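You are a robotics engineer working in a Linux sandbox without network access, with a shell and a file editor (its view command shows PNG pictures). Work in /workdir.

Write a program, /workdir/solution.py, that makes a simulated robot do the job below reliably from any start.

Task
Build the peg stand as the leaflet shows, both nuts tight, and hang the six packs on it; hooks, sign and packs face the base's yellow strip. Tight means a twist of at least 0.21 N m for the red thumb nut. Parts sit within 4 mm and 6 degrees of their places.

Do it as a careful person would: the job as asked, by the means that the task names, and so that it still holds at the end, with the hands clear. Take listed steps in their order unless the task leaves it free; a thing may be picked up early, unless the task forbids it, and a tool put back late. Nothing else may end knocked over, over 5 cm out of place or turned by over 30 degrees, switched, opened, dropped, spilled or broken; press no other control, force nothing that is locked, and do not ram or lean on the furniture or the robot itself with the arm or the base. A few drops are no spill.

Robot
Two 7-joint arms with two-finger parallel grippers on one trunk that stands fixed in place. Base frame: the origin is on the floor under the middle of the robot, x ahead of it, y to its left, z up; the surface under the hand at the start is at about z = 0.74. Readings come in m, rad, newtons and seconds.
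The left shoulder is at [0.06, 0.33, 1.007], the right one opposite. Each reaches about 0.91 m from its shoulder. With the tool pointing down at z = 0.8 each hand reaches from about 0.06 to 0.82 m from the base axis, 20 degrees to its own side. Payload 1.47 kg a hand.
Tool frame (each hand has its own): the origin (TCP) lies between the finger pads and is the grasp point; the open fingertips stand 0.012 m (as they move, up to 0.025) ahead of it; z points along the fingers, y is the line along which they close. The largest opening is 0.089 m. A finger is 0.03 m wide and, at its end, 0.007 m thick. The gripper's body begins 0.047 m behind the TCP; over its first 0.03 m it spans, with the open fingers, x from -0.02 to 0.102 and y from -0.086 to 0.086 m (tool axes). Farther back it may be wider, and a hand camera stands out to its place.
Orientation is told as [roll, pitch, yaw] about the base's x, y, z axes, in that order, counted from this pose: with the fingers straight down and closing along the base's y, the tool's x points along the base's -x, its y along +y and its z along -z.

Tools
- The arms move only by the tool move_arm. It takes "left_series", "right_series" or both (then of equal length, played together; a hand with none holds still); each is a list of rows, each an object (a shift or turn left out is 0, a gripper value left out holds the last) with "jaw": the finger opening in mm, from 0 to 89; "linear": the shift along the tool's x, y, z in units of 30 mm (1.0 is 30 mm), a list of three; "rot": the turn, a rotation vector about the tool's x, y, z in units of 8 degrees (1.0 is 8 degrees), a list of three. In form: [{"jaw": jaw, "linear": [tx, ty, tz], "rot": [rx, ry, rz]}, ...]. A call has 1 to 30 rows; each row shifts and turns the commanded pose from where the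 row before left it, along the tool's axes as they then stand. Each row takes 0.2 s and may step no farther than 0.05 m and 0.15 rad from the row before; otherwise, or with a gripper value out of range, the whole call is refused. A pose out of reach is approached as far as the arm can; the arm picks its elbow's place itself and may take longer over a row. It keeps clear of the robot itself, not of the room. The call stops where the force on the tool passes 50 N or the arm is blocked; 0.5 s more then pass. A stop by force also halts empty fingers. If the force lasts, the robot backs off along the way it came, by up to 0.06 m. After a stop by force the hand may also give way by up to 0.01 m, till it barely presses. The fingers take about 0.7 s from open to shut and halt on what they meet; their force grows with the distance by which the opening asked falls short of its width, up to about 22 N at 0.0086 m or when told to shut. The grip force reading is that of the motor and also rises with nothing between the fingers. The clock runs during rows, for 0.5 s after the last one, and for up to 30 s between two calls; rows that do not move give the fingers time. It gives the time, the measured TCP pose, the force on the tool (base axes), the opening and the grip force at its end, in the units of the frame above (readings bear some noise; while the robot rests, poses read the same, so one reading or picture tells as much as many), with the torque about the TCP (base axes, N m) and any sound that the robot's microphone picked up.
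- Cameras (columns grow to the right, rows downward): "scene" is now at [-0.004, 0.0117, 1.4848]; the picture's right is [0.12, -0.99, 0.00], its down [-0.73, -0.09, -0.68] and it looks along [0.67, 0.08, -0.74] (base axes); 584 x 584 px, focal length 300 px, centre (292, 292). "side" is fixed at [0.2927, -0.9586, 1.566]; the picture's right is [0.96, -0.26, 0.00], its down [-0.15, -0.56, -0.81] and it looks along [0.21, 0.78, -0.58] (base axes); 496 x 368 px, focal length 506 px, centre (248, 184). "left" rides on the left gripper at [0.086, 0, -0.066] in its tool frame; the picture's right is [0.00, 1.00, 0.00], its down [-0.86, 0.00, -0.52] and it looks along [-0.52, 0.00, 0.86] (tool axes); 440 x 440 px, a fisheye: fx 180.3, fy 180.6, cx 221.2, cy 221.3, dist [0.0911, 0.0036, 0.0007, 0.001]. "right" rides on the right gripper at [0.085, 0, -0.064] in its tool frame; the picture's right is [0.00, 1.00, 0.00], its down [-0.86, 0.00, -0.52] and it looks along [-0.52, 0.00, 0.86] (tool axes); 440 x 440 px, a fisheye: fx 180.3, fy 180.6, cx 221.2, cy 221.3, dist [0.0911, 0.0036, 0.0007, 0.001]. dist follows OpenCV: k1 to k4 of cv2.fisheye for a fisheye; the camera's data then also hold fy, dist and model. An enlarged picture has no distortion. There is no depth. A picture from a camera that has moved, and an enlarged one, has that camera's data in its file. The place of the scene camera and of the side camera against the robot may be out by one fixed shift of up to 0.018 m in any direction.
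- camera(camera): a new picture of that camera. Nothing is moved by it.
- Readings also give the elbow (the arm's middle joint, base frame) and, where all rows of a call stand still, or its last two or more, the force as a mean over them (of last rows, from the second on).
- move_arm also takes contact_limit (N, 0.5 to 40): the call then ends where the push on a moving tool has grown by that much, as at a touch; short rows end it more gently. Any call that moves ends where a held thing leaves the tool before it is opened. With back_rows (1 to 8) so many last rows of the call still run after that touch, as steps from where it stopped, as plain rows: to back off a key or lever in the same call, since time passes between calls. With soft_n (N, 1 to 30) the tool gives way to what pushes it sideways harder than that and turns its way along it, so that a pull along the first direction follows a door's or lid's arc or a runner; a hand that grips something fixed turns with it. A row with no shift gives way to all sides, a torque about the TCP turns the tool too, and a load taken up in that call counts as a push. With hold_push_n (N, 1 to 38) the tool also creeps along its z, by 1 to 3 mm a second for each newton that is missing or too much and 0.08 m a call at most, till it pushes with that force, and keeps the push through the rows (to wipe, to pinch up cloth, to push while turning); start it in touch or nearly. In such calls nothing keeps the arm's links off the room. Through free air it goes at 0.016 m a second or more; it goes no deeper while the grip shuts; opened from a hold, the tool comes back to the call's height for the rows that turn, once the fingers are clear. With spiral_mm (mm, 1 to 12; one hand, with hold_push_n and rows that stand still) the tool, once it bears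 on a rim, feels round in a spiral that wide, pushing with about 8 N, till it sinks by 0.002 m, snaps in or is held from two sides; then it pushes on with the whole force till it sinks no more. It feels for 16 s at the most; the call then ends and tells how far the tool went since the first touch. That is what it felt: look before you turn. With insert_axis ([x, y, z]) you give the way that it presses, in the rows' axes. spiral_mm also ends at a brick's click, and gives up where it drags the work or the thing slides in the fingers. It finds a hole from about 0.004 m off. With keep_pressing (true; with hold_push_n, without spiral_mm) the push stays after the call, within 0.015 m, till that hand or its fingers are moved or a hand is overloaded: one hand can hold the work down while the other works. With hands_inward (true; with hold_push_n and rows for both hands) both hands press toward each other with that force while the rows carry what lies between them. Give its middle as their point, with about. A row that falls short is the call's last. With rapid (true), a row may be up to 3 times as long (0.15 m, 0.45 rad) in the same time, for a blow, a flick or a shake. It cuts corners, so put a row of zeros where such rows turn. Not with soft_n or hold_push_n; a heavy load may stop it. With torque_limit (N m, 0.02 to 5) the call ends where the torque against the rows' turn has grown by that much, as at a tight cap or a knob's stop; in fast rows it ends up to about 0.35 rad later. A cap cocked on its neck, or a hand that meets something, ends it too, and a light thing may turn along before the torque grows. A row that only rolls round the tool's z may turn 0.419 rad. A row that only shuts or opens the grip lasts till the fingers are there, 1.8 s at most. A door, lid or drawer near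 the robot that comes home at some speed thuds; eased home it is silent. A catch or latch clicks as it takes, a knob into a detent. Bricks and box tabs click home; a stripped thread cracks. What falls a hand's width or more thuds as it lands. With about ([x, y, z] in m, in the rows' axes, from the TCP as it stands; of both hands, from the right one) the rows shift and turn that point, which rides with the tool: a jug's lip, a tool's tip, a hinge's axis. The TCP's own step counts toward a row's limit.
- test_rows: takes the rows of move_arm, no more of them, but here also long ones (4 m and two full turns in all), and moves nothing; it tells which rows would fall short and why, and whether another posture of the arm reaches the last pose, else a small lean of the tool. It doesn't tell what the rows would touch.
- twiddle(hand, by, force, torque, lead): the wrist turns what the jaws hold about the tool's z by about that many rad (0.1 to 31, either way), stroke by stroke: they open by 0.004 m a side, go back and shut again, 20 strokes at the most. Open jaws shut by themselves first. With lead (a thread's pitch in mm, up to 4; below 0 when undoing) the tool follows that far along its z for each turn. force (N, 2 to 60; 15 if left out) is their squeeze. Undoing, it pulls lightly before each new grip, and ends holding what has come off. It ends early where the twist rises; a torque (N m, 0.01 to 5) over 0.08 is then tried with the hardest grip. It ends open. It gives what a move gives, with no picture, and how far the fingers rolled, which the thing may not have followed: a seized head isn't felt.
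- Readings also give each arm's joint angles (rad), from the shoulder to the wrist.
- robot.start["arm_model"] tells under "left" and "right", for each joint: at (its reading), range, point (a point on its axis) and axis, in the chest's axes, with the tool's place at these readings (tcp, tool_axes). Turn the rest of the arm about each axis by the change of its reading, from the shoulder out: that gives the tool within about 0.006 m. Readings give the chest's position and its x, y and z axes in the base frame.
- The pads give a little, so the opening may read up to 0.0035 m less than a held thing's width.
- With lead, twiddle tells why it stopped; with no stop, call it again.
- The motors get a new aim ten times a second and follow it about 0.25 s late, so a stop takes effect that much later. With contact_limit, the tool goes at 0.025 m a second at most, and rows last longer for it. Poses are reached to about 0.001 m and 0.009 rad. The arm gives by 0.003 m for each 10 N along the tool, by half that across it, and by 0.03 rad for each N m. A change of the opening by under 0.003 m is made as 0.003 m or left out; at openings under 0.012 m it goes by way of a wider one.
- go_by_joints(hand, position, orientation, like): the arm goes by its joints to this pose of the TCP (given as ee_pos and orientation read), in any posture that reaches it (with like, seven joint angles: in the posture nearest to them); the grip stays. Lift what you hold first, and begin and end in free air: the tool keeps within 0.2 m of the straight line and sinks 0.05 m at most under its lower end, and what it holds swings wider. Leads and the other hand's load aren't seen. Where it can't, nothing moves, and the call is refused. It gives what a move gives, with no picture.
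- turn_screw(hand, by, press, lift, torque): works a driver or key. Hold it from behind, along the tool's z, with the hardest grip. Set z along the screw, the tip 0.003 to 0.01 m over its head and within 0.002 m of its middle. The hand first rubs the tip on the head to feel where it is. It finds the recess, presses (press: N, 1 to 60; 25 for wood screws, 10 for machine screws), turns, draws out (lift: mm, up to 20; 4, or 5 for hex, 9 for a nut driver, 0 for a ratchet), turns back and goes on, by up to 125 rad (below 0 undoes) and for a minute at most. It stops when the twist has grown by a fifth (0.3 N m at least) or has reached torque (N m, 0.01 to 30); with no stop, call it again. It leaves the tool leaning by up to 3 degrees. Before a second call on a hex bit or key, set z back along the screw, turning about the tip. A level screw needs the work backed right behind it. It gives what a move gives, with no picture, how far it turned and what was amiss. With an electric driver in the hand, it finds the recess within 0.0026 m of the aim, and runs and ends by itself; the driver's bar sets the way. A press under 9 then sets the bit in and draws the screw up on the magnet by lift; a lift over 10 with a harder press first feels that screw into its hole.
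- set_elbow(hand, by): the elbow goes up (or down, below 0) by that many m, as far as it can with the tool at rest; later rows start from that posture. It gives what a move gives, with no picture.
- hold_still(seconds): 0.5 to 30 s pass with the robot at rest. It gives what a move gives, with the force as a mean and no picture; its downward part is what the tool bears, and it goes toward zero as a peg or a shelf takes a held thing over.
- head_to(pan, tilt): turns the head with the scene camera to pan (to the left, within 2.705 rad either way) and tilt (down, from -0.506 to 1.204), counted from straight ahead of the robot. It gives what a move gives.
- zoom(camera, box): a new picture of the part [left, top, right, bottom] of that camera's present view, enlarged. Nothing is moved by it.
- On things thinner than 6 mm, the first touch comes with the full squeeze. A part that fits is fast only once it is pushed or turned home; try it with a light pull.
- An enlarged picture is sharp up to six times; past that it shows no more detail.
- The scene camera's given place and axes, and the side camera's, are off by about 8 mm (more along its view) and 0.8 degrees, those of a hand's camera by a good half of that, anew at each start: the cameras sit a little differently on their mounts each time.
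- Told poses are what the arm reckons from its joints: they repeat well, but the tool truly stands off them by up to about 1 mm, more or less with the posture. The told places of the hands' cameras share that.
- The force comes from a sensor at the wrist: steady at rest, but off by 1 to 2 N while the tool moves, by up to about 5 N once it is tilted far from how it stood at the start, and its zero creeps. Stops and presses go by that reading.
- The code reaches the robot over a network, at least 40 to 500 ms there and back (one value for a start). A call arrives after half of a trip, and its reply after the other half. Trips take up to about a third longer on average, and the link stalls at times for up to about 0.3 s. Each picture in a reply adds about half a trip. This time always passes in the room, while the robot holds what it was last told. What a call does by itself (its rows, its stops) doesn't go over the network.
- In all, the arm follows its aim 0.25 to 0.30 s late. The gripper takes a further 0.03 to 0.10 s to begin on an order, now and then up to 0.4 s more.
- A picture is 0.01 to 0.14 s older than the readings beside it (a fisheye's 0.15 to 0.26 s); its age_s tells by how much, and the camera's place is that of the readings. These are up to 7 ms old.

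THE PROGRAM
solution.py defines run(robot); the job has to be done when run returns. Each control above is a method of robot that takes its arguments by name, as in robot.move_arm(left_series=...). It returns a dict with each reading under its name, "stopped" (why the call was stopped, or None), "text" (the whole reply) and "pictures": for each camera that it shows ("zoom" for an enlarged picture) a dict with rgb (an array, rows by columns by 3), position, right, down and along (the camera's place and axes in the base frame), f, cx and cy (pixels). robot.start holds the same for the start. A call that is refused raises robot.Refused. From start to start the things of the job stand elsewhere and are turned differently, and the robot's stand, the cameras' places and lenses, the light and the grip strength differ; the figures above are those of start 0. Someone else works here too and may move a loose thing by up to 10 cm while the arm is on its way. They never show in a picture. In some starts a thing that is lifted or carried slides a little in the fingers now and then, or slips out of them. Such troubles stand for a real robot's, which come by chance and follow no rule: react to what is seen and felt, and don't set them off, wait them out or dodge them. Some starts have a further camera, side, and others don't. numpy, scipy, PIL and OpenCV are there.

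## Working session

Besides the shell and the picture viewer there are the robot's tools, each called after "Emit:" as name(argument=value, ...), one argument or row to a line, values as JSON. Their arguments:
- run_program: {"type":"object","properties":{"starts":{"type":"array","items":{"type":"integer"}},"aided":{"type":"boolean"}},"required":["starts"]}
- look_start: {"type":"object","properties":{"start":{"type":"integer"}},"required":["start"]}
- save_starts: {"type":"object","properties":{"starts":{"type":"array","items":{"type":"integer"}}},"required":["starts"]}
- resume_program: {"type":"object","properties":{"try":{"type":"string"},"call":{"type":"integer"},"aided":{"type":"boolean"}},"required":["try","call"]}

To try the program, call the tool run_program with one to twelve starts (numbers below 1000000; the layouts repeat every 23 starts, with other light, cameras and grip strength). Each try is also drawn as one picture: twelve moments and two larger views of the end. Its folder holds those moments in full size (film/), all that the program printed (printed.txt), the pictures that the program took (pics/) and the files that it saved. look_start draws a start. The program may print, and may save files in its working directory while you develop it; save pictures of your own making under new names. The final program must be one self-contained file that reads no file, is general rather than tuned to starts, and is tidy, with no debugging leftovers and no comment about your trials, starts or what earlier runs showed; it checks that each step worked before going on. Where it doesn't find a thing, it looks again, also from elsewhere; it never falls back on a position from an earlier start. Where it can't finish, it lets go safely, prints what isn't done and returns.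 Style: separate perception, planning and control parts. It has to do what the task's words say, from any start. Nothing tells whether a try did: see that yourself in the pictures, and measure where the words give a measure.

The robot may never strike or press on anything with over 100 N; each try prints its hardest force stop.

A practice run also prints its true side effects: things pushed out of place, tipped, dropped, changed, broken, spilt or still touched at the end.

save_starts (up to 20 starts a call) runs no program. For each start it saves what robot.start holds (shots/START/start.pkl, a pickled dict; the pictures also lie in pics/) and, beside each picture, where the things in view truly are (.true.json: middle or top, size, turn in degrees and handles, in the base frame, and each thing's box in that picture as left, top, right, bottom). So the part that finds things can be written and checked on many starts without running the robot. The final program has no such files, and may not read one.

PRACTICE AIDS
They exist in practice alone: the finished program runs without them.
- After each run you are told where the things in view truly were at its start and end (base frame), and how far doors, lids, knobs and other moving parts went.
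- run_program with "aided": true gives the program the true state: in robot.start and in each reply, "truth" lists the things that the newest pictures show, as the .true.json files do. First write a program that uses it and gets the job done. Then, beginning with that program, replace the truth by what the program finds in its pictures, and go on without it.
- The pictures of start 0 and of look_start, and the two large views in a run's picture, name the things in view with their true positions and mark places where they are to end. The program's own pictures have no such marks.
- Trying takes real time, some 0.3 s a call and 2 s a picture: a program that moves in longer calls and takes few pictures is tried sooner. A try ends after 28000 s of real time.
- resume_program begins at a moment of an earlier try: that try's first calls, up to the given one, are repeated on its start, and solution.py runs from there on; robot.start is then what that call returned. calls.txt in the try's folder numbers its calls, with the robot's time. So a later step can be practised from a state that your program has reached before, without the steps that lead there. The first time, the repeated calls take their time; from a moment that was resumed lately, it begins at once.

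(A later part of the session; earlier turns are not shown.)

```bash
cd /workdir && cat src/c_vision.py
```

```text
# ---------------------------------------------------------------------------
# Perception: pictures and fitting of shapes to their edges
# ---------------------------------------------------------------------------

HUES = {'red': (1, 13, 0.45), 'wood': (30, 12, 0.28), 'yellow': (53, 11, 0.5),  # hue, its spread, least saturation
        'green': (128, 24, 0.33), 'blue': (220, 22, 0.36), 'pink': (335, 14, 0.24)}
DIRECTIONS = 8
WOBBLE = {'post': 1.0, 'hook': 2.5, 'pack': 2.0, 'nut': 9.0, 'leaflet': 2.0}


class Camera:
    """What has been learnt about a camera: the correction of its told pose and its reading of the grey table."""

    def __init__(self, name):
        self.name, self.mount, self.grey = name, np.eye(4), np.full(3, 125.0)


def ramp(values, level, width):
    return np.clip((values - level) / width + 0.5, 0, 1)


def picture_pose(picture):
    axes = np.column_stack([picture[k] for k in ('right', 'down', 'along')])
    return frame(picture['position'], turn(rotvec(axes)))


class View:
    """One pinhole picture. `screens` are the parts of the robot that may hide things in it."""

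    def __init__(self, camera, picture, screens=()):
        self.camera, self.screens = camera, list(screens)
        self.rgb = np.asarray(picture['rgb'], np.uint8)
        self.smooth = cv2.GaussianBlur(self.rgb.astype(np.float32), (0, 0), 0.8)
        self.told = picture_pose(picture)
        self.f = picture['f']
        self.centre = np.array([picture['cx'], picture['cy']]) - 0.5
        self.size = np.array(self.rgb.shape[1::-1])
        self.error = np.eye(4)
        self._colours = {}

    @property
    def pose(self):
        return self.told @ self.camera.mount @ self.error

    def project(self, points):
        points = np.asarray(points)
        x, y, z = apply(inverse(self.pose), points.reshape(-1, 3)).T
        scale = self.f / np.maximum(z, 1e-3)
        return np.stack([x * scale + self.centre[0], y * scale + self.centre[1]], 1).reshape(*points.shape[:-1], 2)

    def shows(self, pixels, margin=2):
        (u, v), (right, bottom) = np.moveaxis(pixels, -1, 0), self.size - 1 - margin
        return (u >= margin) & (v >= margin) & (u < right) & (v < bottom)

    def sample(self, pixels, image=None):
        image = self.smooth if image is None else image
        listed = pixels.reshape(-1, 2).astype(np.float32)
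        padded = np.vstack([listed, np.zeros((-len(listed) % 256 + 256, 2), np.float32)])
        values = cv2.remap(image, padded.reshape(-1, 256, 2), None, cv2.INTER_LINEAR,
                           borderMode=cv2.BORDER_REPLICATE)
        values = values.reshape((-1,) + image.shape[2:])[:len(listed)]
        return values.reshape(pixels.shape[:-1] + image.shape[2:])

    def hsv(self):
        return cv2.split(cv2.cvtColor((self.smooth / self.camera.grey).astype(np.float32), cv2.COLOR_RGB2HSV))

    def colour(self, name):
        """A picture of how clearly each pixel has the named colour, from 0 to 1."""
        if name not in self._colours:
            hue, saturation, value = self.hsv
            dull = 1 - ramp(saturation, 0.24, 0.1)
            if name in HUES:
                middle, width, least = HUES[name]
                off = np.abs((hue - middle + 180) % 360 - 180)
                share = (1 - ramp(off, width, 6)) * ramp(saturation, least, 0.12) * ramp(value, 0.2, 0.1)
            elif name == 'tinted':
                share = 1 - dull
            elif name == 'goods':
                share = np.max([self.colour(colour) for colour in COLOURS], 0)
            elif name == 'white':
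                share = dull * ramp(value, 1.17, 0.25)
            elif name == 'steel':
                share = dull * ramp(value, 0.45, 0.15)
            elif name == 'black':
                share = (1 - ramp(saturation, 0.4, 0.15)) * (1 - ramp(value, 0.6, 0.15))
            else:
                share = dull * ramp(value, 0.62, 0.1) * (1 - ramp(value, 1.35, 0.2))
            self._colours[name] = share.astype(np.float32)
        return self._colours[name]

    def edge_distances(self):
        """For each of the edge directions, how far each pixel lies from an edge that runs that way."""
        shade = cv2.GaussianBlur(400 * np.log(self.smooth + 40), (0, 0), 0.8)
        across, down = (cv2.Sobel(shade, cv2.CV_32F, *order) for order in ((1, 0), (0, 1)))
        edges = cv2.Canny(across.astype(np.int16), down.astype(np.int16), 35, 70, L2gradient=True) > 0
        angle = np.angle(((across + 1j * down) ** 2).sum(2)) / (2 * math.pi) * DIRECTIONS
        return [cv2.distanceTransform(np.uint8(~edges | (np.cos((angle - k) * 2 * math.pi / DIRECTIONS) < 0.75)),
                                      cv2.DIST_L2, 3) for k in range(DIRECTIONS)]

    def changes(self, earlier):
        """How clearly each pixel differs from an earlier view of the same part of the scene, from 0 to 1."""
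        return ramp(np.abs(np.log((self.smooth + 12) / (earlier.smooth + 12))).max(2), 0.17, 0.14)


def hidden(points, eye, bodies, grow):
    """Which points have one of the bodies between them and the eye."""
    blocked = np.zeros(len(points), bool)
    sight = eye - points
    for body in bodies:
        to_middle = body.middle - points
        share = np.clip((to_middle * sight).sum(1) / (sight ** 2).sum(1), 0, 1)
        if not np.any(np.linalg.norm(to_middle - share[:, None] * sight, axis=1) < body.shape.radius + MM):
            continue
        to_local = inverse(body.pose)
        start = apply(to_local, points)[:, None]
        way = apply(to_local, eye) - start
        way[np.abs(way) < 1e-9] = 1e-9
        near = (body.shape.solids[:, 0] - grow - start) / way
        far = (body.shape.solids[:, 1] + grow - start) / way
        enter, leave = np.minimum(near, far).max(2), np.maximum(near, far).min(2)
        blocked |= ((enter < leave) & (leave > 0) & (enter < 1)).any(1)
    return blocked


class Outline:
    """The edge points of a body that a view should show, with their normals in the picture."""

    def __init__(self, body, view, others=(), margin=3):
        shape, eye = body.shape, view.pose[:3, 3]
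        sideways = np.cross(shape.tangents, apply(inverse(body.pose), eye) - shape.points)
        sideways /= np.linalg.norm(sideways, axis=1, keepdims=True) + 1e-12
        local = shape.points + shape.radii[:, None] * sideways
        world = apply(body.pose, local)
        pixels = view.project(world)
        depth = (world - eye) @ view.pose[:3, 2]
        along = view.project(apply(body.pose, local + 0.1 * MM * shape.tangents)) - pixels
        length = np.linalg.norm(along, axis=1) + 1e-12
        keep = np.flatnonzero(view.shows(pixels, margin) & (depth > 0.02)
                              & (length * depth / view.f > 0.025 * MM))
        keep = keep[~hidden(world[keep], eye, [body], -0.2 * MM)]
        keep = keep[~hidden(world[keep], eye, others, -0.3 * MM)]
        keep = keep[~hidden(world[keep], eye, view.screens, 0.0)]
        self.view, self.index = view, keep
        self.local, self.pixels, self.depth = local[keep], pixels[keep], depth[keep]
        self.normals = along[keep][:, ::-1] * (1, -1) / length[keep, None]

        self.scale = view.f / np.median(self.depth) if len(keep) else 0.0

    def jacobians(self, pose):
        """How the points move along their normals (px) with a twist of the body and of the camera."""
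        to_camera = inverse(self.view.pose) @ pose
        seen = apply(to_camera, self.local)
        pull = np.c_[self.normals, -(self.normals * seen[:, :2]).sum(1) / seen[:, 2]] * self.view.f / seen[:, 2:]
        own = pull @ to_camera[:3, :3]
        return np.c_[own, np.cross(self.local, own)], -np.c_[pull, np.cross(seen, pull)]

    def profiles(self, span):
        """The colour's slope, and how clear an edge that makes, at each pixel within span along the normals."""
        steps = np.arange(-span - 1, span + 2.0)
        lanes = self.normals[:, ::-1] * (1, -1)
        spots = self.pixels[:, None] + steps[None, :, None] * self.normals[:, None]
        colour = sum(self.view.sample(spots + k * lanes[:, None]) for k in (-1.5, 0, 1.5)) / 3
        slope = np.linalg.norm(colour[:, 2:] - colour[:, :-2], axis=2)
        return slope, slope / (slope + 6 + 0.1 * colour[:, 1:-1].mean(2))

    def find_edges(self, reach):
        """Offset along each normal to the likeliest edge within reach (px), and its clarity."""
        span = int(math.ceil(reach)) + 1
        steps = np.arange(-span, span + 1.0)
        slope, clarity = self.profiles(span)
        peak = (slope[:, 1:-1] >= slope[:, :-2]) & (slope[:, 1:-1] > slope[:, 2:])
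        merit = peak * clarity[:, 1:-1] ** 2 * np.exp(-(steps[1:-1] / (reach + 0.5)) ** 2)
        best, rows = merit.argmax(1) + 1, np.arange(len(slope))
        low, top, high = (slope[rows, best + k] for k in (-1, 0, 1))
        offset = steps[best] + np.clip(0.5 * (high - low) / (2 * top - low - high + 1e-6), -1, 1)
        return offset, ramp(clarity[rows, best], 0.5, 0.4) * (merit.max(1) > 0)


def play(x=0.0, y=0.0, z=0.0, roll=0.0, pitch=0.0, yaw=0.0, about=UP):
    """How far a pose may be off (mm, degrees) along and about the axes of a frame, as columns of twists."""
    twists = np.kron(np.eye(2), about[:3, :3])
    twists[:3, 3:] = np.cross(about[:3, 3], about[:3, :3].T).T
    return twists * (x * MM, y * MM, z * MM, roll * DEG, pitch * DEG, yaw * DEG)


def level_play(body, side, height=0.0):
    """Play of a thing that lies or stands somewhere and may be off sideways by so many mm."""
    yaw, lean = min(side * MM / body.shape.radius / DEG, 12), WOBBLE.get(body.kind, 0.0)
    return play(side, side, height, lean, lean, yaw, frame(body.shape.middle, body.pose[:3, :3].T))


MOUNT_PLAY = play(6, 6, 10, 0.8, 0.8, 0.8)
VIEW_PLAY = play(0.4, 0.4, 0.4, 0.05, 0.05, 0.05)


def fit(bodies, plays, views, others=(), cameras=(), reach=(1.5, 1.0, 0.6, 0.5), view_play=VIEW_PLAY):
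    """Moves the bodies, the views and the mounts of the given cameras until the edges match.

    Each is drawn toward its pose at the call, as loosely as its play allows. `reach` is how far edges
    are sought in each round (mm). Gives for each body the share of its edges that was found.
    """
    slots = ([(body, 'pose') for body in bodies] + [(view, 'error') for view in views]
             + [(camera, 'mount') for camera in cameras])
    plays = list(plays) + [view_play] * len(views) + [MOUNT_PLAY] * len(cameras)
    anchors = [body.pose for body in bodies] + [np.eye(4)] * (len(slots) - len(bodies))
    state = np.concatenate([np.linalg.pinv(p) @ twist_between(anchor, getattr(*slot))
                            for p, anchor, slot in zip(plays, anchors, slots)])
    support = np.zeros((len(bodies), 2))
    for metres in np.array(reach) * MM:
        blocks = []
        support[:] = 0
        for (i, body), (j, view) in itertools.product(enumerate(bodies), enumerate(views, len(bodies))):
            line = Outline(body, view, [b for b in list(bodies) + list(others) if b is not body])
            if len(line.index) < 4:
                continue
            pixels = max(metres * line.scale, 1.5)
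            offset, clarity = line.find_edges(pixels)
            by_body, by_camera = line.jacobians(body.pose)
            columns = [(i, by_body), (j, by_camera)]
            columns += [(k, by_camera) for k, slot in enumerate(slots) if slot[0] is view.camera]
            jacobian = np.zeros((len(offset), len(state)))
            for k, part in columns:
                jacobian[:, 6 * k:6 * k + 6] = part @ plays[k]
            weight = clarity / (0.25 + (0.15 * MM * line.scale) ** 2) * min(1.0, 40 / len(offset))
            blocks.append((jacobian, offset, weight, np.full(len(offset), max(pixels / 3, 0.6))))
            found = (clarity > 0.25) & (np.abs(offset) < max(1.3, 0.5 * MM * line.scale))
            support[i] += found.sum(), len(found)
        if not blocks:
            break
        jacobian, offset, weight, spread = (np.concatenate(part) for part in zip(*blocks))
        step = np.zeros(len(state))
        for widen in (2.0, 1.4, 1.0, 1.0):
            robust = weight / (1 + ((offset - jacobian @ step) / (widen * spread)) ** 2) ** 2
            normal = jacobian.T @ (jacobian * robust[:, None]) + np.eye(len(state))
            step = np.linalg.solve(normal, jacobian.T @ (robust * offset) - state)
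        state += step
        for slot, p, part in zip(slots, plays, step.reshape(-1, 6)):
            setattr(*slot, nudged(getattr(*slot), p @ part))
    return support[:, 0] / np.maximum(support[:, 1], 12)


def likeness(shape, poses, views, others=None):
    """How well the colours in the views agree with the shape at each pose, up to 1.

    With `others`, marks that they or the robot hide at the first pose are left out.
    """
    poses = np.reshape(poses, (-1, 4, 4)).astype(np.float32)
    colours, points, weights, faces, other_faces = (np.array(column) for column in zip(*shape.marks))
    always = ~faces.any(1)
    signed = np.column_stack([np.maximum(weights, 0), np.maximum(-weights, 0)])
    found, sought = np.zeros((2, len(poses), 2))
    for view, first in itertools.product(views, range(0, len(poses), 4000)):
        part = slice(first, first + 4000)
        axes, places = poses[part, :3, :3], poses[part, :3, 3]
        pixels = view.project(points @ axes.swapaxes(1, 2) + places[:, None])
        to_eye = np.einsum('nij,ni->nj', axes, view.pose[:3, 3] - places) - shape.middle
        counted = view.shows(pixels) & (always | ((to_eye @ faces.T > 0) != (to_eye @ other_faces.T > 0)))
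        if others is not None:
            counted &= ~hidden(apply(poses[0], points), view.pose[:3, 3], list(others) + view.screens, -MM)
        shown = np.zeros(counted.shape)
        for name in set(colours):
            shown[:, colours == name] = view.sample(pixels[:, colours == name], view.colour(name))
        found[part] += (shown * counted) @ signed
        sought[part] += counted @ signed
    return found / np.maximum(sought, 0.3 * signed.sum(0) + 1e-9) @ (1.0, -0.8)


SCATTER = np.vstack([np.zeros(6), np.random.default_rng(0).uniform(-1, 1, (2500, 6))])


def snap(body, freedom, views, others=(), rounds=3):
    """Tries poses all over the freedom, then ever closer round the best, and moves the body there."""
    others = [b for b in others if b is not body]
    for shrink in 0.4 ** np.arange(rounds):
        twists = shrink * SCATTER @ freedom.T
        merit, total = np.zeros(len(twists)), 1e-9
        for view in views:
            line = Outline(body, view, others)
            if len(line.index) < 4:
                continue
            moves = twists @ line.jacobians(body.pose)[0].T
            span = int(min(np.abs(moves).max(), 120)) + 2
            blur = max(moves.std() / 6, 1.0)
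            profile = ramp(line.profiles(span)[1], 0.5, 0.4).astype(np.float32)
            profile = cv2.dilate(profile, np.ones((1, 2 * int(blur / 2) + 1), np.uint8))
            profile = cv2.GaussianBlur(profile, (2 * int(1.5 * blur) + 1, 1), blur / 2)
            columns = np.clip(np.rint(moves).astype(int) + span, 0, 2 * span)
            merit += profile[np.arange(len(profile)), columns].sum(1)
            total += len(profile)
        poses = nudged(body.pose, twists)
        merit = merit / total - 0.01 * shrink * (SCATTER ** 2) @ freedom.any(0)
        best = np.argsort(-merit)[:400]
        body.pose = poses[best[np.argmax(merit[best] + 0.5 * likeness(body.shape, poses[best], views, others))]]


def reconsider(body, near, far, views, others, margin):
    """Moves a body within the far play, but only to where it matches clearly better than within the near one."""
    others = [other for other in others if other is not body]
    believed, rival = body.at(body.pose), body.at(body.pose)
    snap(rival, far, views, others)
    supports = [fit([each], [near], views, others, view_play=play())[0] for each in (believed, rival)]
    if supports[1] > supports[0] + margin:
        body.pose = rival.pose


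def learn_grey(views, points):
    """Sets the camera's grey from the dull colours at these points of the table."""
    pixels = [view.project(points) for view in views]
    colours = np.vstack([view.sample(p[view.shows(p)]) for view, p in zip(views, pixels)])
    colours = colours[np.ptp(colours, axis=1) < 0.25 * colours.max(1)]
    order = np.argsort(colours.sum(1))
    views[0].camera.grey = np.median(colours[order[len(order) // 2:len(order) * 3 // 4]], axis=0)


def grid(xs, ys, step):
    x, y = np.meshgrid(np.arange(*xs, step), np.arange(*ys, step), indexing='ij')
    return np.stack([x.ravel(), y.ravel(), np.full(x.size, TABLE_Z)], 1)


def vote(shape, view, places, rests, claimed, count):
    """The likeliest distinct poses of a shape that rests at one of the places, but not in claimed pixels."""
    main = np.array([mark.point for mark in shape.marks if mark.weight > 0 and mark.colour == shape.colour])
    free = view.colour(shape.colour) * ~claimed
    steps = 4 * int(np.clip(shape.radius / 0.007, 4, 24))
    poses = [np.zeros((0, 4, 4))]
    size = 1 + 2 * int(0.4 * np.ptp(main, axis=0).max() * view.f / np.linalg.norm(view.pose[:3, 3] - places.mean(0)))
    around = cv2.blur(free, (size, size))
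    for rest in rests:
        repeats = shape.folds if abs(rest[2, 2]) > 0.99 else 1
        near = places[view.sample(view.project(places + apply(rest, main).mean(0) * EZ), around) > 0.03]
        for yaw in np.arange(steps // repeats) * 2 * math.pi / steps:
            turned = spin(EZ, yaw) @ rest
            pixels = view.project(near[:, None] + apply(turned, main[np.linspace(0, len(main) - 1, 7).astype(int)]))
            likely = near[(view.sample(pixels, free) * view.shows(pixels)).mean(1) > 0.45]
            poses.append(moved(np.tile(turned, (len(likely), 1, 1)), likely))
    poses = np.concatenate(poses)
    merit, chosen = likeness(shape, poses, [view]) + 0.12 * (poses[:, 2, 2] > 0.99), []
    middles = poses[:, :3, :3] @ shape.middle + poses[:, :3, 3]
    while len(chosen) < count and len(poses) and merit.max() > 0.2:
        best = merit.argmax()
        chosen.append(poses[best])
        alike = np.einsum('nij,ij->n', poses[:, :3, :3], poses[best, :3, :3]) > 2.4
        merit[alike & (np.linalg.norm(middles - middles[best], axis=1) < 0.025)] = 0
    return chosen


def silhouettes(view, bodies):
    """The pixels that the bodies cover."""
    mask = np.zeros(view.rgb.shape[:2], np.uint8)
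    for body in bodies:
        corners = apply(body.pose, body.shape.corners()).reshape(-1, 8, 3)
        for box in corners[((corners - view.pose[:3, 3]) @ view.pose[:3, 2]).min(1) > 0.01]:
            cv2.fillConvexPoly(mask, cv2.convexHull(np.rint(view.project(box)).astype(np.int32)), 1)
    return mask > 0


def locate(shape, guess, views, others, side, height=0.0, rough=False):
    """A body of this shape fitted to the views near the guess, and how well it matches them, up to 1."""
    body = Body(shape, guess)
    if rough:
        snap(body, level_play(body, side, height), views, others, rounds=1)
    snap(body, level_play(body, side, height), views, others)
    support = fit([body], [level_play(body, side / 2, height / 2)], views, others, view_play=play())[0]
    merit = support if shape.colour == 'steel' else (support + 2 * likeness(shape, body.pose, views, others)[0]) / 3
    return body, max(merit, support) if shape.kind == 'post' else merit


def free_play(shape, shift):
    """Play in all six ways that moves the shape's ends by about so many mm."""
    extent = np.ptp(shape.corners(), axis=0)
    angles = np.minimum(2.5 * shift * MM / np.sqrt((extent ** 2).sum() - extent ** 2) / DEG, 20)
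    return play(shift, shift, shift, *angles, frame(shape.middle))


class Stencil:
    """Compares very many poses of a shape at once with the edges in some views."""

    def __init__(self, shape, views, point, random):
        picks = random.permutation(len(shape.points))[:80]
        self.views, self.point = views, point
        self.points, self.tangents, self.radii = (
            column[picks].T.astype(np.float32) for column in (shape.points, shape.tangents, shape.radii))
        self.sides = Rotation.random(150, random_state=random).apply(EZ)
        self.in_sight = np.array([(self.radii != 0) | ~hidden(shape.points[picks], side, [Body(shape, UP)], -0.2 * MM)
                                  for side in self.sides])

    def match(self, poses, blur):
        """For each pose, how much nearer than by chance its edges lie to edges in the views, up to 1."""
        found, sought = np.zeros((2, len(poses)))
        for view in self.views:
            spread = max(blur * view.f / np.linalg.norm(view.pose[:3, 3] - self.point), 1.0)
            maps = [np.exp(-(distance / spread) ** 2) for distance in view.edge_distances]
            maps = np.array([near - 0.6 * cv2.blur(near, (int(6 * spread) + 9,) * 2) for near in maps])
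            for first in range(0, len(poses), 3000):
                part = slice(first, first + 3000)
                seen = (inverse(view.pose) @ poses[part]).astype(np.float32)
                x, y, z = (seen[:, :3, :3] @ self.points + seen[:, :3, 3:]).swapaxes(0, 1)
                dx, dy, dz = (seen[:, :3, :3] @ self.tangents).swapaxes(0, 1)
                du, dv = dx - x / z * dz, dy - y / z * dz
                length = np.hypot(du, dv) + 1e-6
                u = (x - dv / length * self.radii) / z * view.f + view.centre[0]
                v = (y + du / length * self.radii) / z * view.f + view.centre[1]
                way = np.rint(np.arctan2(du, -dv) * (DIRECTIONS / math.pi)).astype(int) % DIRECTIONS
                side = (-np.einsum('nij,ni->nj', seen[:, :3, :3], seen[:, :3, 3]) @ self.sides.T).argmax(1)
                weight = self.in_sight[side] * np.minimum(length, 1)
                pixels = (np.clip(c + 0.5, 0, size - 1).astype(int) for c, size in zip((v, u), view.size[::-1]))
                found[part] += (maps[(way, *pixels)] * weight).sum(1)
                sought[part] += weight.sum(1)
        return found / (sought + 1e-9)


def scatter(shape, point, sight, random, count=250000):
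    """Random poses of a thing that is seen along a line over a point of the floor; flat ones more often."""
    axes = Rotation.random(count, random_state=random).as_matrix()
    half_height = np.abs(axes[:, 2]) @ np.ptp(shape.corners(), axis=0) / 2
    heights = 0.8 * half_height + random.uniform(-0.015, 0.025, count)
    aside = random.normal(size=(count, 3)) * (1, 1, 0) * (4 * MM + shape.radius / 5)
    poses = np.tile(np.eye(4), (count, 1, 1))
    poses[:, :3, :3] = axes
    poses[:, :3, 3] = point + heights[:, None] * sight / sight[2] + aside - axes @ shape.middle
    return poses[random.random(count) < 0.1 + half_height.min() / half_height]


def any_pose(shape, views, point, others, novelty, random):
    """Finds a thing that lies anyhow near a point: random poses climb toward the best match.

    `novelty` rates points by how much the scene has changed there. Gives the body and its merit.
    """
    stencil = Stencil(shape, views, point, random)
    inner = random.permutation([mark.point for mark in shape.marks if mark.weight > 0])[:16]

    def merits(poses, blur):
        fresh = novelty(inner @ poses[:, :3, :3].swapaxes(1, 2) + poses[:, None, :3, 3]).mean(1)
        return 2 * stencil.match(poses, blur) + 0.5 * likeness(shape, poses, views) + 0.3 * fresh

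    def sunk(poses, allowed):
        return np.maximum(-separation(poses, shape.solids, others + [TABLE], MM) - allowed, 0)

    poses = scatter(shape, point, unit(views[0].pose[:3, 3] - point), random)
    poses = poses[np.argsort(-merits(poses, 2 * MM + shape.radius / 14))]
    shifts = np.geomspace(2 + shape.radius / MM / 16, 0.8, 5)
    for keep, brood, shift in zip((2500, 1000, 300, 100, 40), (20, 30, 60, 100, 150), shifts):
        twists = random.normal(size=(keep, brood, 6)) * random.random((keep, brood, 1))
        twists[:, 0] = 0
        young = nudged(poses[:keep, None], twists @ free_play(shape, 1.3 * shift).T)
        merit = merits(young.reshape(-1, 4, 4), shift * MM).reshape(keep, brood)
        poses = young[np.arange(keep), merit.argmax(1)]
        poses = poses[np.argsort(30 * sunk(poses, (2 + shift) * MM) - merit.max(1))]
    found = []
    for pose in poses:
        if len(found) < 8 and all(np.abs(apply(pose - body.pose, inner)).max() > 3 * MM for body, _ in found):
            body = Body(shape, pose)
            support = fit([body], [free_play(shape, 1.5)], views, others, view_play=play())[0]
            colour = support if shape.colour == 'steel' else likeness(shape, body.pose, views, others)[0]
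            found.append((body, (2 * support + colour) / 3 - 20 * sunk(body.pose, 2 * MM)[0]))
    return max(found, key=lambda pair: pair[1])
```

```bash
cd /workdir && cat src/d_world.py src/e_observer.py
```

```text
# ---------------------------------------------------------------------------
# Perception: what stands where
# ---------------------------------------------------------------------------

FIXTURES = ('board', 'tray', 'leaflet')
FLOORS = {'board': 12 * MM, 'tray': 4 * MM, 'base': SOCKET_FLOOR * MM}
HOMES = {'post': ('board', [mm(x, 80, 12) for x in (-45, 45)]),
         'hook': ('board', [mm(x, 0, 43) for x in (-60, 0, 60)]),
         'pack': ('tray', [mm(x, y, 4) for x, y in TRAY_PLACES])}
WORK_AREA = ((0.2, 0.95), (-0.6, 0.62))
SEARCH_AREA = ((0.2, -0.72), (0.92, 0.72))
CELL = 2.5 * MM
MAP_POINTS = grid(*WORK_AREA, CELL).reshape(len(np.arange(*WORK_AREA[0], CELL)), -1, 3)
FOUND = 0.5
PERCHES = {'nut': ((3, 3, 10), 12), 'pack': ((10, 50, 8), 25)}  # how far off it still is on its stud or hook (mm, degrees)


class Mishap(Exception):
    """A step did not go as planned; the scene has to be looked at anew."""


class World:
    """What is known about the things on the table."""

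    def __init__(self):
        self.bodies, self.last_seen = [], {}
        self.clutter = np.zeros(MAP_POINTS.shape[:2], np.uint8)

    def one(self, kind):
        return next((body for body in self.bodies if body.kind == kind), None)

    def mounted(self, slot):
        if slot.host is None:
            return self.one('base')
        return next((body for body in self.bodies if body.slot is slot), None)

    def loose(self, shape):
        return [body for body in self.bodies if body.shape is shape and body.slot is None]

    def others(self, *left_out):
        return [body for body in self.bodies if body not in left_out]

    def forget(self, body):
        """Gives up a belief, but remembers where to look for the thing."""
        self.bodies, self.last_seen[body.shape] = self.others(body), body

    def lacks(self, shape):
        wanted = max(1, sum(slot.shape is shape for slot in STEPS))
        return wanted - sum(body.shape is shape for body in self.bodies)

    def put_base(self, pose):
        """Moves the base together with all that is mounted on it."""
        base = self.one('base')
        shift = pose @ inverse(base.pose)
        for body in self.bodies:
            if body is base or body.slot:
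                body.pose = shift @ body.pose

    def goal(self, slot):
        """Where a slot's part belongs, going by its host."""
        return self.mounted(slot.host).pose @ inverse(slot.host.pose) @ slot.pose

    def install(self, part, slot):
        part.pose, part.slot = self.goal(slot), slot

    def misfit(self, part, slot):
        """How far a part's middle is from where it belongs, in the slot's axes, and how far it is turned."""
        goal = self.goal(slot)
        angle = min(gap(goal, twin)[1] for twin in part.shape.twins(part.pose))
        return apply(inverse(goal), part.middle) - part.shape.middle, lean_of(part.pose) if part.kind == 'nut' else angle

    def sits(self, part, slot, tolerance=3 * MM):
        offset, angle = self.misfit(part, slot)
        return np.linalg.norm(offset) < tolerance and angle < tolerance / MM * 2 * DEG

    def perched(self, slot):
        """The loose nut or pack that is already on the slot's stud or hook, if there is one."""
        for part in self.loose(slot.shape) if slot.shape.kind in PERCHES else ():
            (offset, angle), (reach, turned) = self.misfit(part, slot), PERCHES[part.kind]
            if np.all(np.abs(offset) / MM < reach) and angle < turned * DEG:
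                return part
        return None

    def stand(self):
        """The rigid parts of the stand, as far as it is built, as one body; and all other bodies."""
        slots = [slot for slot in STEPS if slot.shape.kind in ('base', 'post', 'bar', 'sign') and self.mounted(slot)]
        shape = Shape('stand')
        for slot in slots:
            shape.include(slot.shape, slot.pose[:3, 3])
        return Body(shape, self.one('base').pose), self.others(*map(self.mounted, slots))

    def homes(self, shape):
        """The places in which a part of this kind is supplied."""
        kind, places = HOMES.get(shape.kind, (None, ()))
        holder = self.one(kind)
        if holder is None:
            return []
        return [holder.pose @ place @ spin(EZ, math.pi * k) for place in places for k in range(holder.shape.folds)]

    def on_floor(self, points):
        """The points set onto the table, or onto the board, tray or base where these cover it."""
        points = np.array(points)
        points[:, 2] = TABLE_Z
        for body in self.bodies:
            if body.kind in FLOORS:
                local = apply(inverse(body.pose), points)[:, :2]
                low, high = body.shape.solids[0, :, :2]
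                points[np.all((local > low) & (local < high), 1), 2] += FLOORS[body.kind]
        return points

    def room_map(self, bodies):
        """For each cell of the table, how far it lies from these bodies, from clutter and from the table's rim."""
        taken = self.clutter.copy()
        for box in (box for body in bodies for box in body.corners.reshape(-1, 8, 3)):
            cv2.fillConvexPoly(taken, cv2.convexHull(np.stack(cells(box)[::-1], 1).astype(np.int32)), 1)
        return cv2.distanceTransform(1 - taken, cv2.DIST_L2, 5) * CELL


def cells(points):
    """The rows and columns of the table's map in which the points lie."""
    index = np.rint((points[..., :2] - MAP_POINTS[0, 0, :2]) / CELL).astype(int)
    return tuple(np.moveaxis(np.clip(index, 0, np.array(MAP_POINTS.shape[:2]) - 1), -1, 0))


class Survey:
    """Brings the world up to date from a picture of much of the table."""

    def __init__(self, world, view):
        self.world, self.view = world, view

    def discover(self):
        """Looks for all things but the nuts, which are too small for it; the large things first."""
        for kind in ('base', *FIXTURES):
            self.seek(SHAPES[kind])
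        for at_home, shape in itertools.product((True, True, False), PARTS):
            if shape.kind not in ('hook', 'nut') or at_home:
                self.seek(shape, at_home)

    def update(self):
        """Follows things that have shifted a little, and forgets those that are gone from their places."""
        world = self.world
        for body in [body for body in world.bodies if body.slot is None and self.exposed(body) > 0.5]:
            seen, merit = locate(body.shape, body.pose, [self.view], world.others(body), 7)
            shifted = merit > FOUND and np.abs(seen.corners - body.corners).max() > 5 * MM and body.kind != 'nut'
            if body.kind == 'base' and (shifted or merit < FOUND):
                world.put_base(seen.pose if shifted else self.base_anew())
            elif merit < 0.7 * FOUND:
                world.forget(body)
            elif shifted:
                body.pose = seen.pose
        if [kind for kind in FIXTURES if self.seek(SHAPES[kind]) and kind != 'leaflet']:
            for shape in PARTS:
                self.seek(shape, at_home=True)

    def base_anew(self):
        """Where the base is found when it is looked for all over the table."""
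        rest = World()
        rest.bodies = [body for body in self.world.bodies if body.kind != 'base' and body.slot is None]
        Survey(rest, self.view).seek(SHAPES['base'])
        return (rest.one('base') or self.world.one('base')).pose

    def exposed(self, body):
        """The share of a body that the picture should show."""
        points = apply(body.pose, body.shape.points[::4])
        screens = self.world.others(body) + self.view.screens
        return np.mean(self.view.shows(self.view.project(points))
                       & ~hidden(points, self.view.pose[:3, 3], screens, -MM))

    def seek(self, shape, at_home=False):
        """Adds missing things of a shape, from where they are supplied or from anywhere. Gives how many."""
        lacking, rough = self.world.lacks(shape), not at_home and shape.radius > 0.1
        guesses = [] if lacking <= 0 else self.homes(shape) if at_home else self.votes(shape)
        found = [locate(shape, guess, [self.view], self.world.bodies, 20 if rough else 9, rough=rough)
                 for guess in guesses if self.has_room(Body(shape, guess), 12 * MM)]
        for body, merit in sorted(found, key=lambda pair: 0.08 * min(lean_of(pair[0].pose), 1) - pair[1]):
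            if merit > FOUND and self.world.lacks(shape) > 0 and self.has_room(body, 6 * MM):
                self.world.bodies.append(body)
        return lacking - self.world.lacks(shape)

    def has_room(self, body, overlap):
        """Whether the body could be there without sticking in another thing."""
        others = [other for other in self.world.bodies if (body.kind, other.kind) != ('post', 'board')]
        return body.clearance(others) > -overlap and all(
            np.linalg.norm(other.middle - body.middle) > 0.015 for other in others)

    def homes(self, shape):
        homes = self.world.homes(shape)
        if shape.kind != 'pack':
            return homes
        return [home for home in homes if likeness(shape, home, [self.view], self.world.bodies)[0] > 0.2]

    def votes(self, shape):
        large = shape.kind in FIXTURES or shape.kind == 'base'
        xs, ys = WORK_AREA
        places = grid((xs[0], xs[1] + 0.2 * large), ys, (12 if large else 6) * MM)
        claims = [body for body in self.world.bodies if body.kind not in FLOORS or body.shape.colour == shape.colour]
        poses = vote(shape, self.view, places if large else self.world.on_floor(places), shape.rests,
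                     silhouettes(self.view, claims + self.view.screens), 4 if large else 8)
        return poses + [pose @ spin(EZ, math.pi) for pose in poses[:1] if shape.kind == 'sign']

    def clues(self, shape, changed=0.0):
        """Points over which the picture shows the shape's colour unexplained, or newly; the clearest first."""
        view, world = self.view, self.world
        known = silhouettes(view, [body for body in world.bodies if body.kind not in FLOORS])
        known = cv2.dilate(known.astype(np.float32), np.ones((7, 7), np.uint8))
        signs = changed * (1 - 0.75 * known) + 0.3 * (1 - known) * (shape.colour != 'steel')
        signs *= view.colour(shape.colour) * ~silhouettes(view, view.screens)
        eye, axes = view.pose[:3, 3], view.pose[:3, :3]
        size = shape.radius * view.f * -axes[2, 2] / (eye[2] - TABLE_Z)
        signs = cv2.GaussianBlur(signs.astype(np.float32), (0, 0), 0.5 * size, borderType=cv2.BORDER_CONSTANT)
        for _ in range(20):
            _, clearness, _, pixel = cv2.minMaxLoc(signs)
            sight = axes @ np.r_[(pixel - view.centre) / view.f, 1]
            ray = eye + np.outer((np.arange(TABLE_Z, TABLE_Z + 0.22, 0.002) - eye[2]) / min(sight[2], -0.01), sight)
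            cv2.circle(signs, pixel, int(1.5 * size), 0, -1)
            if clearness > 0.02 and np.all((ray[0, :2] > SEARCH_AREA[0]) & (ray[0, :2] < SEARCH_AREA[1])):
                floor = ray[np.argmax(ray[:, 2] >= world.on_floor(ray)[:, 2])]
                top = ray[np.argmin(hidden(ray, eye, world.bodies, 0.0))]
                yield from [floor, top] if top[2] > floor[2] + 0.03 else [floor]

    def map_clutter(self):
        """Marks the cells that are not bare table, though no known thing covers them, and all before its edge."""
        pixels = self.view.project(MAP_POINTS)
        known = cv2.dilate(silhouettes(self.view, self.world.bodies).astype(np.uint8), np.ones((15, 15), np.uint8))
        clutter = self.view.sample(pixels, self.view.colour('table') + known) < 0.5
        clutter = cv2.morphologyEx(clutter.astype(np.uint8), cv2.MORPH_OPEN, np.ones((2, 2), np.uint8))
        middle = np.abs(MAP_POINTS[0, :, 1]) < 0.25
        nearest = min(cells(body.corners)[0].min() for body in self.world.bodies)
        edge = max(np.flatnonzero(clutter[:nearest, middle].mean(1) > 0.4), default=0)
        clutter[:edge + 3] = clutter[-1] = clutter[:, [0, -1]] = 1
        self.world.clutter = clutter


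IN_HAND = {'post': (0.8, 0.7), 'bar': (1.2, 1.0), 'sign': (1.2, 1.0),  # usual shift and pivot in the fingers (mm, degrees)
           'hook': (0.4, 0.3), 'nut': (0.2, 0.5), 'pack': (0.2, 0.3)}
SEAT_PLAY = {'bar': play(0.6, 0.6, yaw=0.3), 'hook': play(0.8, 0, 0.4, 3, 1, 4)}


class Observer:
    """Takes the pictures and measures things in them."""

    def __init__(self, rig, world):
        self.rig, self.world = rig, world
        self.cameras = {name: Camera(name) for name in ('scene', 'left', 'right')}
        self.overview = self.table = None
        self.complete_in = {}
        self.random = np.random.default_rng(0)

    def hand_view(self, arm, points, margin):
        """An enlarged picture of the points from a hand's camera, or None if they lie outside its field."""
        camera, lens = self.cameras[arm.name], arm.lens
        local = apply(inverse(arm.pose @ arm.eye @ camera.mount), np.reshape(points, (-1, 3)))
        sideways = np.linalg.norm(local[:, :2], axis=1, keepdims=True) + 1e-9
        angle = np.arctan2(sideways, local[:, 2:])
        bent = angle * np.polyval([*lens['dist'][::-1], 1], np.minimum(angle, 1.2) ** 2)
        if angle.min() > 62 * DEG:
            return None
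        pixels = lens['f'] * bent * local[:, :2] / sideways + (lens['cx'], lens['cy'])
        size = lens['rgb'].shape[0]
        box = square_box(pixels, size, lens['f'] * margin / np.linalg.norm(local, axis=1).min(), 0.3 * size, 0.1 * size)
        fingers = Body(hand_shape(round(arm.width), whole=False), arm.pose)
        return View(camera, self.rig.zoom(arm.name, box), [fingers])

    def scene_view(self, point, margin):
        """An enlarged picture of a point from the head, or None if the robot hides all of it."""
        eye, screens = self.overview.pose[:3, 3], self.rig.limbs()
        if hidden(point + 0.6 * margin * np.array([0 * EX, EX, -EX, EY, -EY]), eye, screens, 0.0).all():
            return None
        size = self.overview.size[0]
        box = square_box(self.overview.project([point]), size, self.overview.f * margin / np.linalg.norm(eye - point))
        return View(self.cameras['scene'], self.rig.zoom('scene', box), screens)

    def table_view(self):
        """The whole work area, put together from two enlarged pictures."""
        (near, far), _ = WORK_AREA
        (u, top), (_, bottom) = self.overview.project([(far, 0, TABLE_Z + 0.15), (near, 0, TABLE_Z)])
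        side = min(bottom - top, self.overview.size[0] / 2.2)
        left, right = (self.rig.zoom('scene', (x, top, x + side, top + side)) for x in (u - side, u))
        rgb = np.hstack([left['rgb'], right['rgb']])
        return View(self.cameras['scene'], {**left, 'rgb': rgb}, self.rig.limbs())

    def first_survey(self):
        """Finds things roughly, while the cameras' mounts are not known yet."""
        self.world.bodies = []
        for camera in self.cameras.values():
            camera.mount = np.eye(4)
        self.overview = View(self.cameras['scene'], self.rig.picture('scene'))
        self.table = self.table_view()
        learn_grey([self.table], grid((0.45, 0.8), (-0.25, 0.25), 0.01))
        Survey(self.world, self.table).discover()

    def calibrate(self, hand_views):
        """Learns how each camera truly sits from what they all see of the base, and finds things anew."""
        base = self.world.one('base')
        for name in ('left', 'right'):
            learn_grey([view for view in hand_views if view.camera.name == name],
                       base.position + grid((-0.3, 0.15), (-0.25, 0.25), 0.01) * (1, 1, 0))
        views, cameras = [self.table, *hand_views], list(self.cameras.values())
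        for view in views:
            seen, others = base.at(base.pose), self.world.others(base)
            snap(seen, play(35, 35, yaw=3), [view], others)
            snap(seen, play(5, 5, 12, 1, 1, 1), [view], others)
            fit([seen], [play(10, 10, 10, 1, 1, 1)], [view], others, reach=(3, 2, 1, 1), view_play=play())
            view.error = inverse(view.pose) @ base.pose @ inverse(seen.pose) @ view.pose
        fit([base], [play(30, 30, yaw=3)], views, self.world.others(base), cameras, reach=(1.5, 1.5, 1, 1))
        for _ in range(2):
            self.world.bodies = [base]
            Survey(self.world, self.table).discover()
            marks = [body for body in self.world.bodies if body.kind in ('base', 'bar', 'sign', 'board')]
            support = fit(marks, [level_play(body, 6) for body in marks], views, self.world.others(*marks), cameras,
                          reach=(3, 2, 1.2, 0.8, 0.6))
        self.complete_in = dict.fromkeys(PARTS, self.table)
        return support[0] > 0.35

    def map_clutter(self):
        Survey(self.world, self.table).map_clutter()

    def survey(self):
        self.table = self.table_view()
        Survey(self.world, self.table).update()
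        self.complete_in.update({shape: self.table for shape in PARTS if not self.world.lacks(shape)})

    def head_clues(self, shape):
        """Where a missing part may be, going by the head's picture and by where it was last."""
        clues = list(itertools.islice(
            Survey(self.world, self.table).clues(shape, self.table.changes(self.complete_in[shape])), 4))
        if last := self.world.last_seen.get(shape):
            sight = self.table.pose[:3, 3] - last.middle
            clues.insert(int(last.airborne), last.middle - sight / sight[2] * np.ptp(last.corners[:, 2]) / 2)
        return clues

    def hand_clues(self, arm, shape, point):
        view = self.hand_view(arm, point, 0.3)
        return list(itertools.islice(Survey(self.world, view).clues(shape), 2)) if view else []

    def study(self, shape, point, views):
        """Looks in several views for a part that lies anyhow near a point. Gives whether it is there."""
        changed = self.table.changes(self.complete_in[shape])
        body, merit = any_pose(shape, views, point, self.world.bodies,
                               lambda points: self.table.sample(self.table.project(points), changed), self.random)
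        if merit > 0.9 * FOUND:
            self.world.bodies.append(body)
            self.world.last_seen.pop(shape, None)
        return merit > 0.9 * FOUND

    def close_views(self, arm, points, margin):
        """Pictures of each point from the hand and from the head, as far as they see it."""
        views = [view for point in points
                 for view in (self.hand_view(arm, point, margin), self.scene_view(point, margin))]
        return [view for view in views if view]

    def inspect(self, arm, body):
        """Measures a loose thing from close by."""
        views = [self.hand_view(arm, body.corners, 0.014)]
        if body.shape.radius > 0.1:
            views.append(self.scene_view(body.middle, body.shape.radius + 0.02))
        seen, merit = locate(body.shape, body.pose, [view for view in views if view], self.world.others(body), 8, 0.5)
        if merit < 0.8 * FOUND:
            raise Mishap(f'the {body.kind} is not where it was')
        body.pose = seen.pose

    def examine(self, arm, views):
        """Finds out whether the held thing has slid in the fingers. Gives the play that it then has."""
        held = arm.held
        pads = inverse(held.pose) @ arm.pose @ mm(z=fingertip(arm.grip.width) - 6)
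        downward = frame(axes=held.pose[:3, :3].T)
        shift, pivot = IN_HAND[held.kind]
        near = play(shift, 0.15, 0, 0.2, pivot, 0.2, pads) + play(z=shift / 2, about=downward)
        far = play(3, 0.3, 0, 0.4, 6, 0.4, pads) + play(z=20, about=downward)
        reconsider(held, near, far, views, self.world.bodies, 0.12)
        arm.offset = inverse(arm.pose) @ held.pose
        return near

    def align(self, arm, slot):
        """Measures the stand and the held part together. Gives the pose in which the part belongs."""
        world, held = self.world, arm.held
        stand, others = world.stand()
        views = self.close_views(arm, apply(world.goal(slot), slot.foci), 0.05)
        if held.kind in ('post', 'pack'):
            views.append(self.hand_view(arm, arm.pose[:3, 3], 0.035))
        in_hand = self.examine(arm, views)
        whole = [view for view in [self.scene_view(stand.middle, 0.19)] if view]
        if held.kind == 'pack':
            reconsider(stand, level_play(stand, 1.2), level_play(stand, 8), whole, others, 0.2)
            fit([held], [in_hand], views, world.others(held))
        else:
            reconsider(stand, level_play(stand, 1.2), level_play(stand, 8), views + whole, others, 0.15)
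            support = fit([stand, held], [level_play(stand, 1.2), in_hand], views, [b for b in others if b is not held])
            if min(support) < 0.2:
                raise Mishap(f'the {slot.name} and its place are not to be seen together')
        arm.offset = inverse(arm.pose) @ held.pose
        world.put_base(stand.pose)
        host = world.mounted(slot.host)
        if host.kind in SEAT_PLAY:
            host.pose = stand.pose @ slot.host.pose
            snap(host, SEAT_PLAY[host.kind], views, world.bodies)
            fit([host], [SEAT_PLAY[host.kind] / 2], views, world.others(host))
        return world.goal(slot)

    def confirm(self, arm, part, slot):
        """Whether the part that was let go sits in its slot."""
        goal = self.world.goal(slot)
        views = self.close_views(arm, [apply(goal, part.shape.middle)], min(part.shape.radius + 0.015, 0.16))
        side, height = (1.5, 8) if part.kind == 'nut' else (6, 2)
        seen, merit = locate(part.shape, goal, views, self.world.others(part), side, height)
        return merit > 0.7 * FOUND and self.world.sits(seen, slot, 3.5 * MM)

    def review(self, parts):
        """Those of the mounted parts that the head no longer sees in their slots."""
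        view, astray = self.scene_view(self.world.stand()[0].middle, 0.16), []
        for part in parts if view else ():
            seen, merit = locate(part.shape, part.pose, [view], self.world.others(part), 6)
            if merit < 0.5 * FOUND or not self.world.sits(seen, part.slot, 4 * MM):
                astray.append(part)
        return astray


def square_box(pixels, size, margin, largest=math.inf, border=0.0):
    """A square round the pixels that lies inside the border of a picture of this size."""
    low, high = np.clip([pixels.min(0), pixels.max(0)], border, size - border)
    half = float(np.clip((high - low).max() / 2 + margin, size / 12, min(largest, size / 2 - border)))
    middle = np.clip((low + high) / 2, half + border, size - half - border)
    return (*(middle - half), *(middle + half))
```

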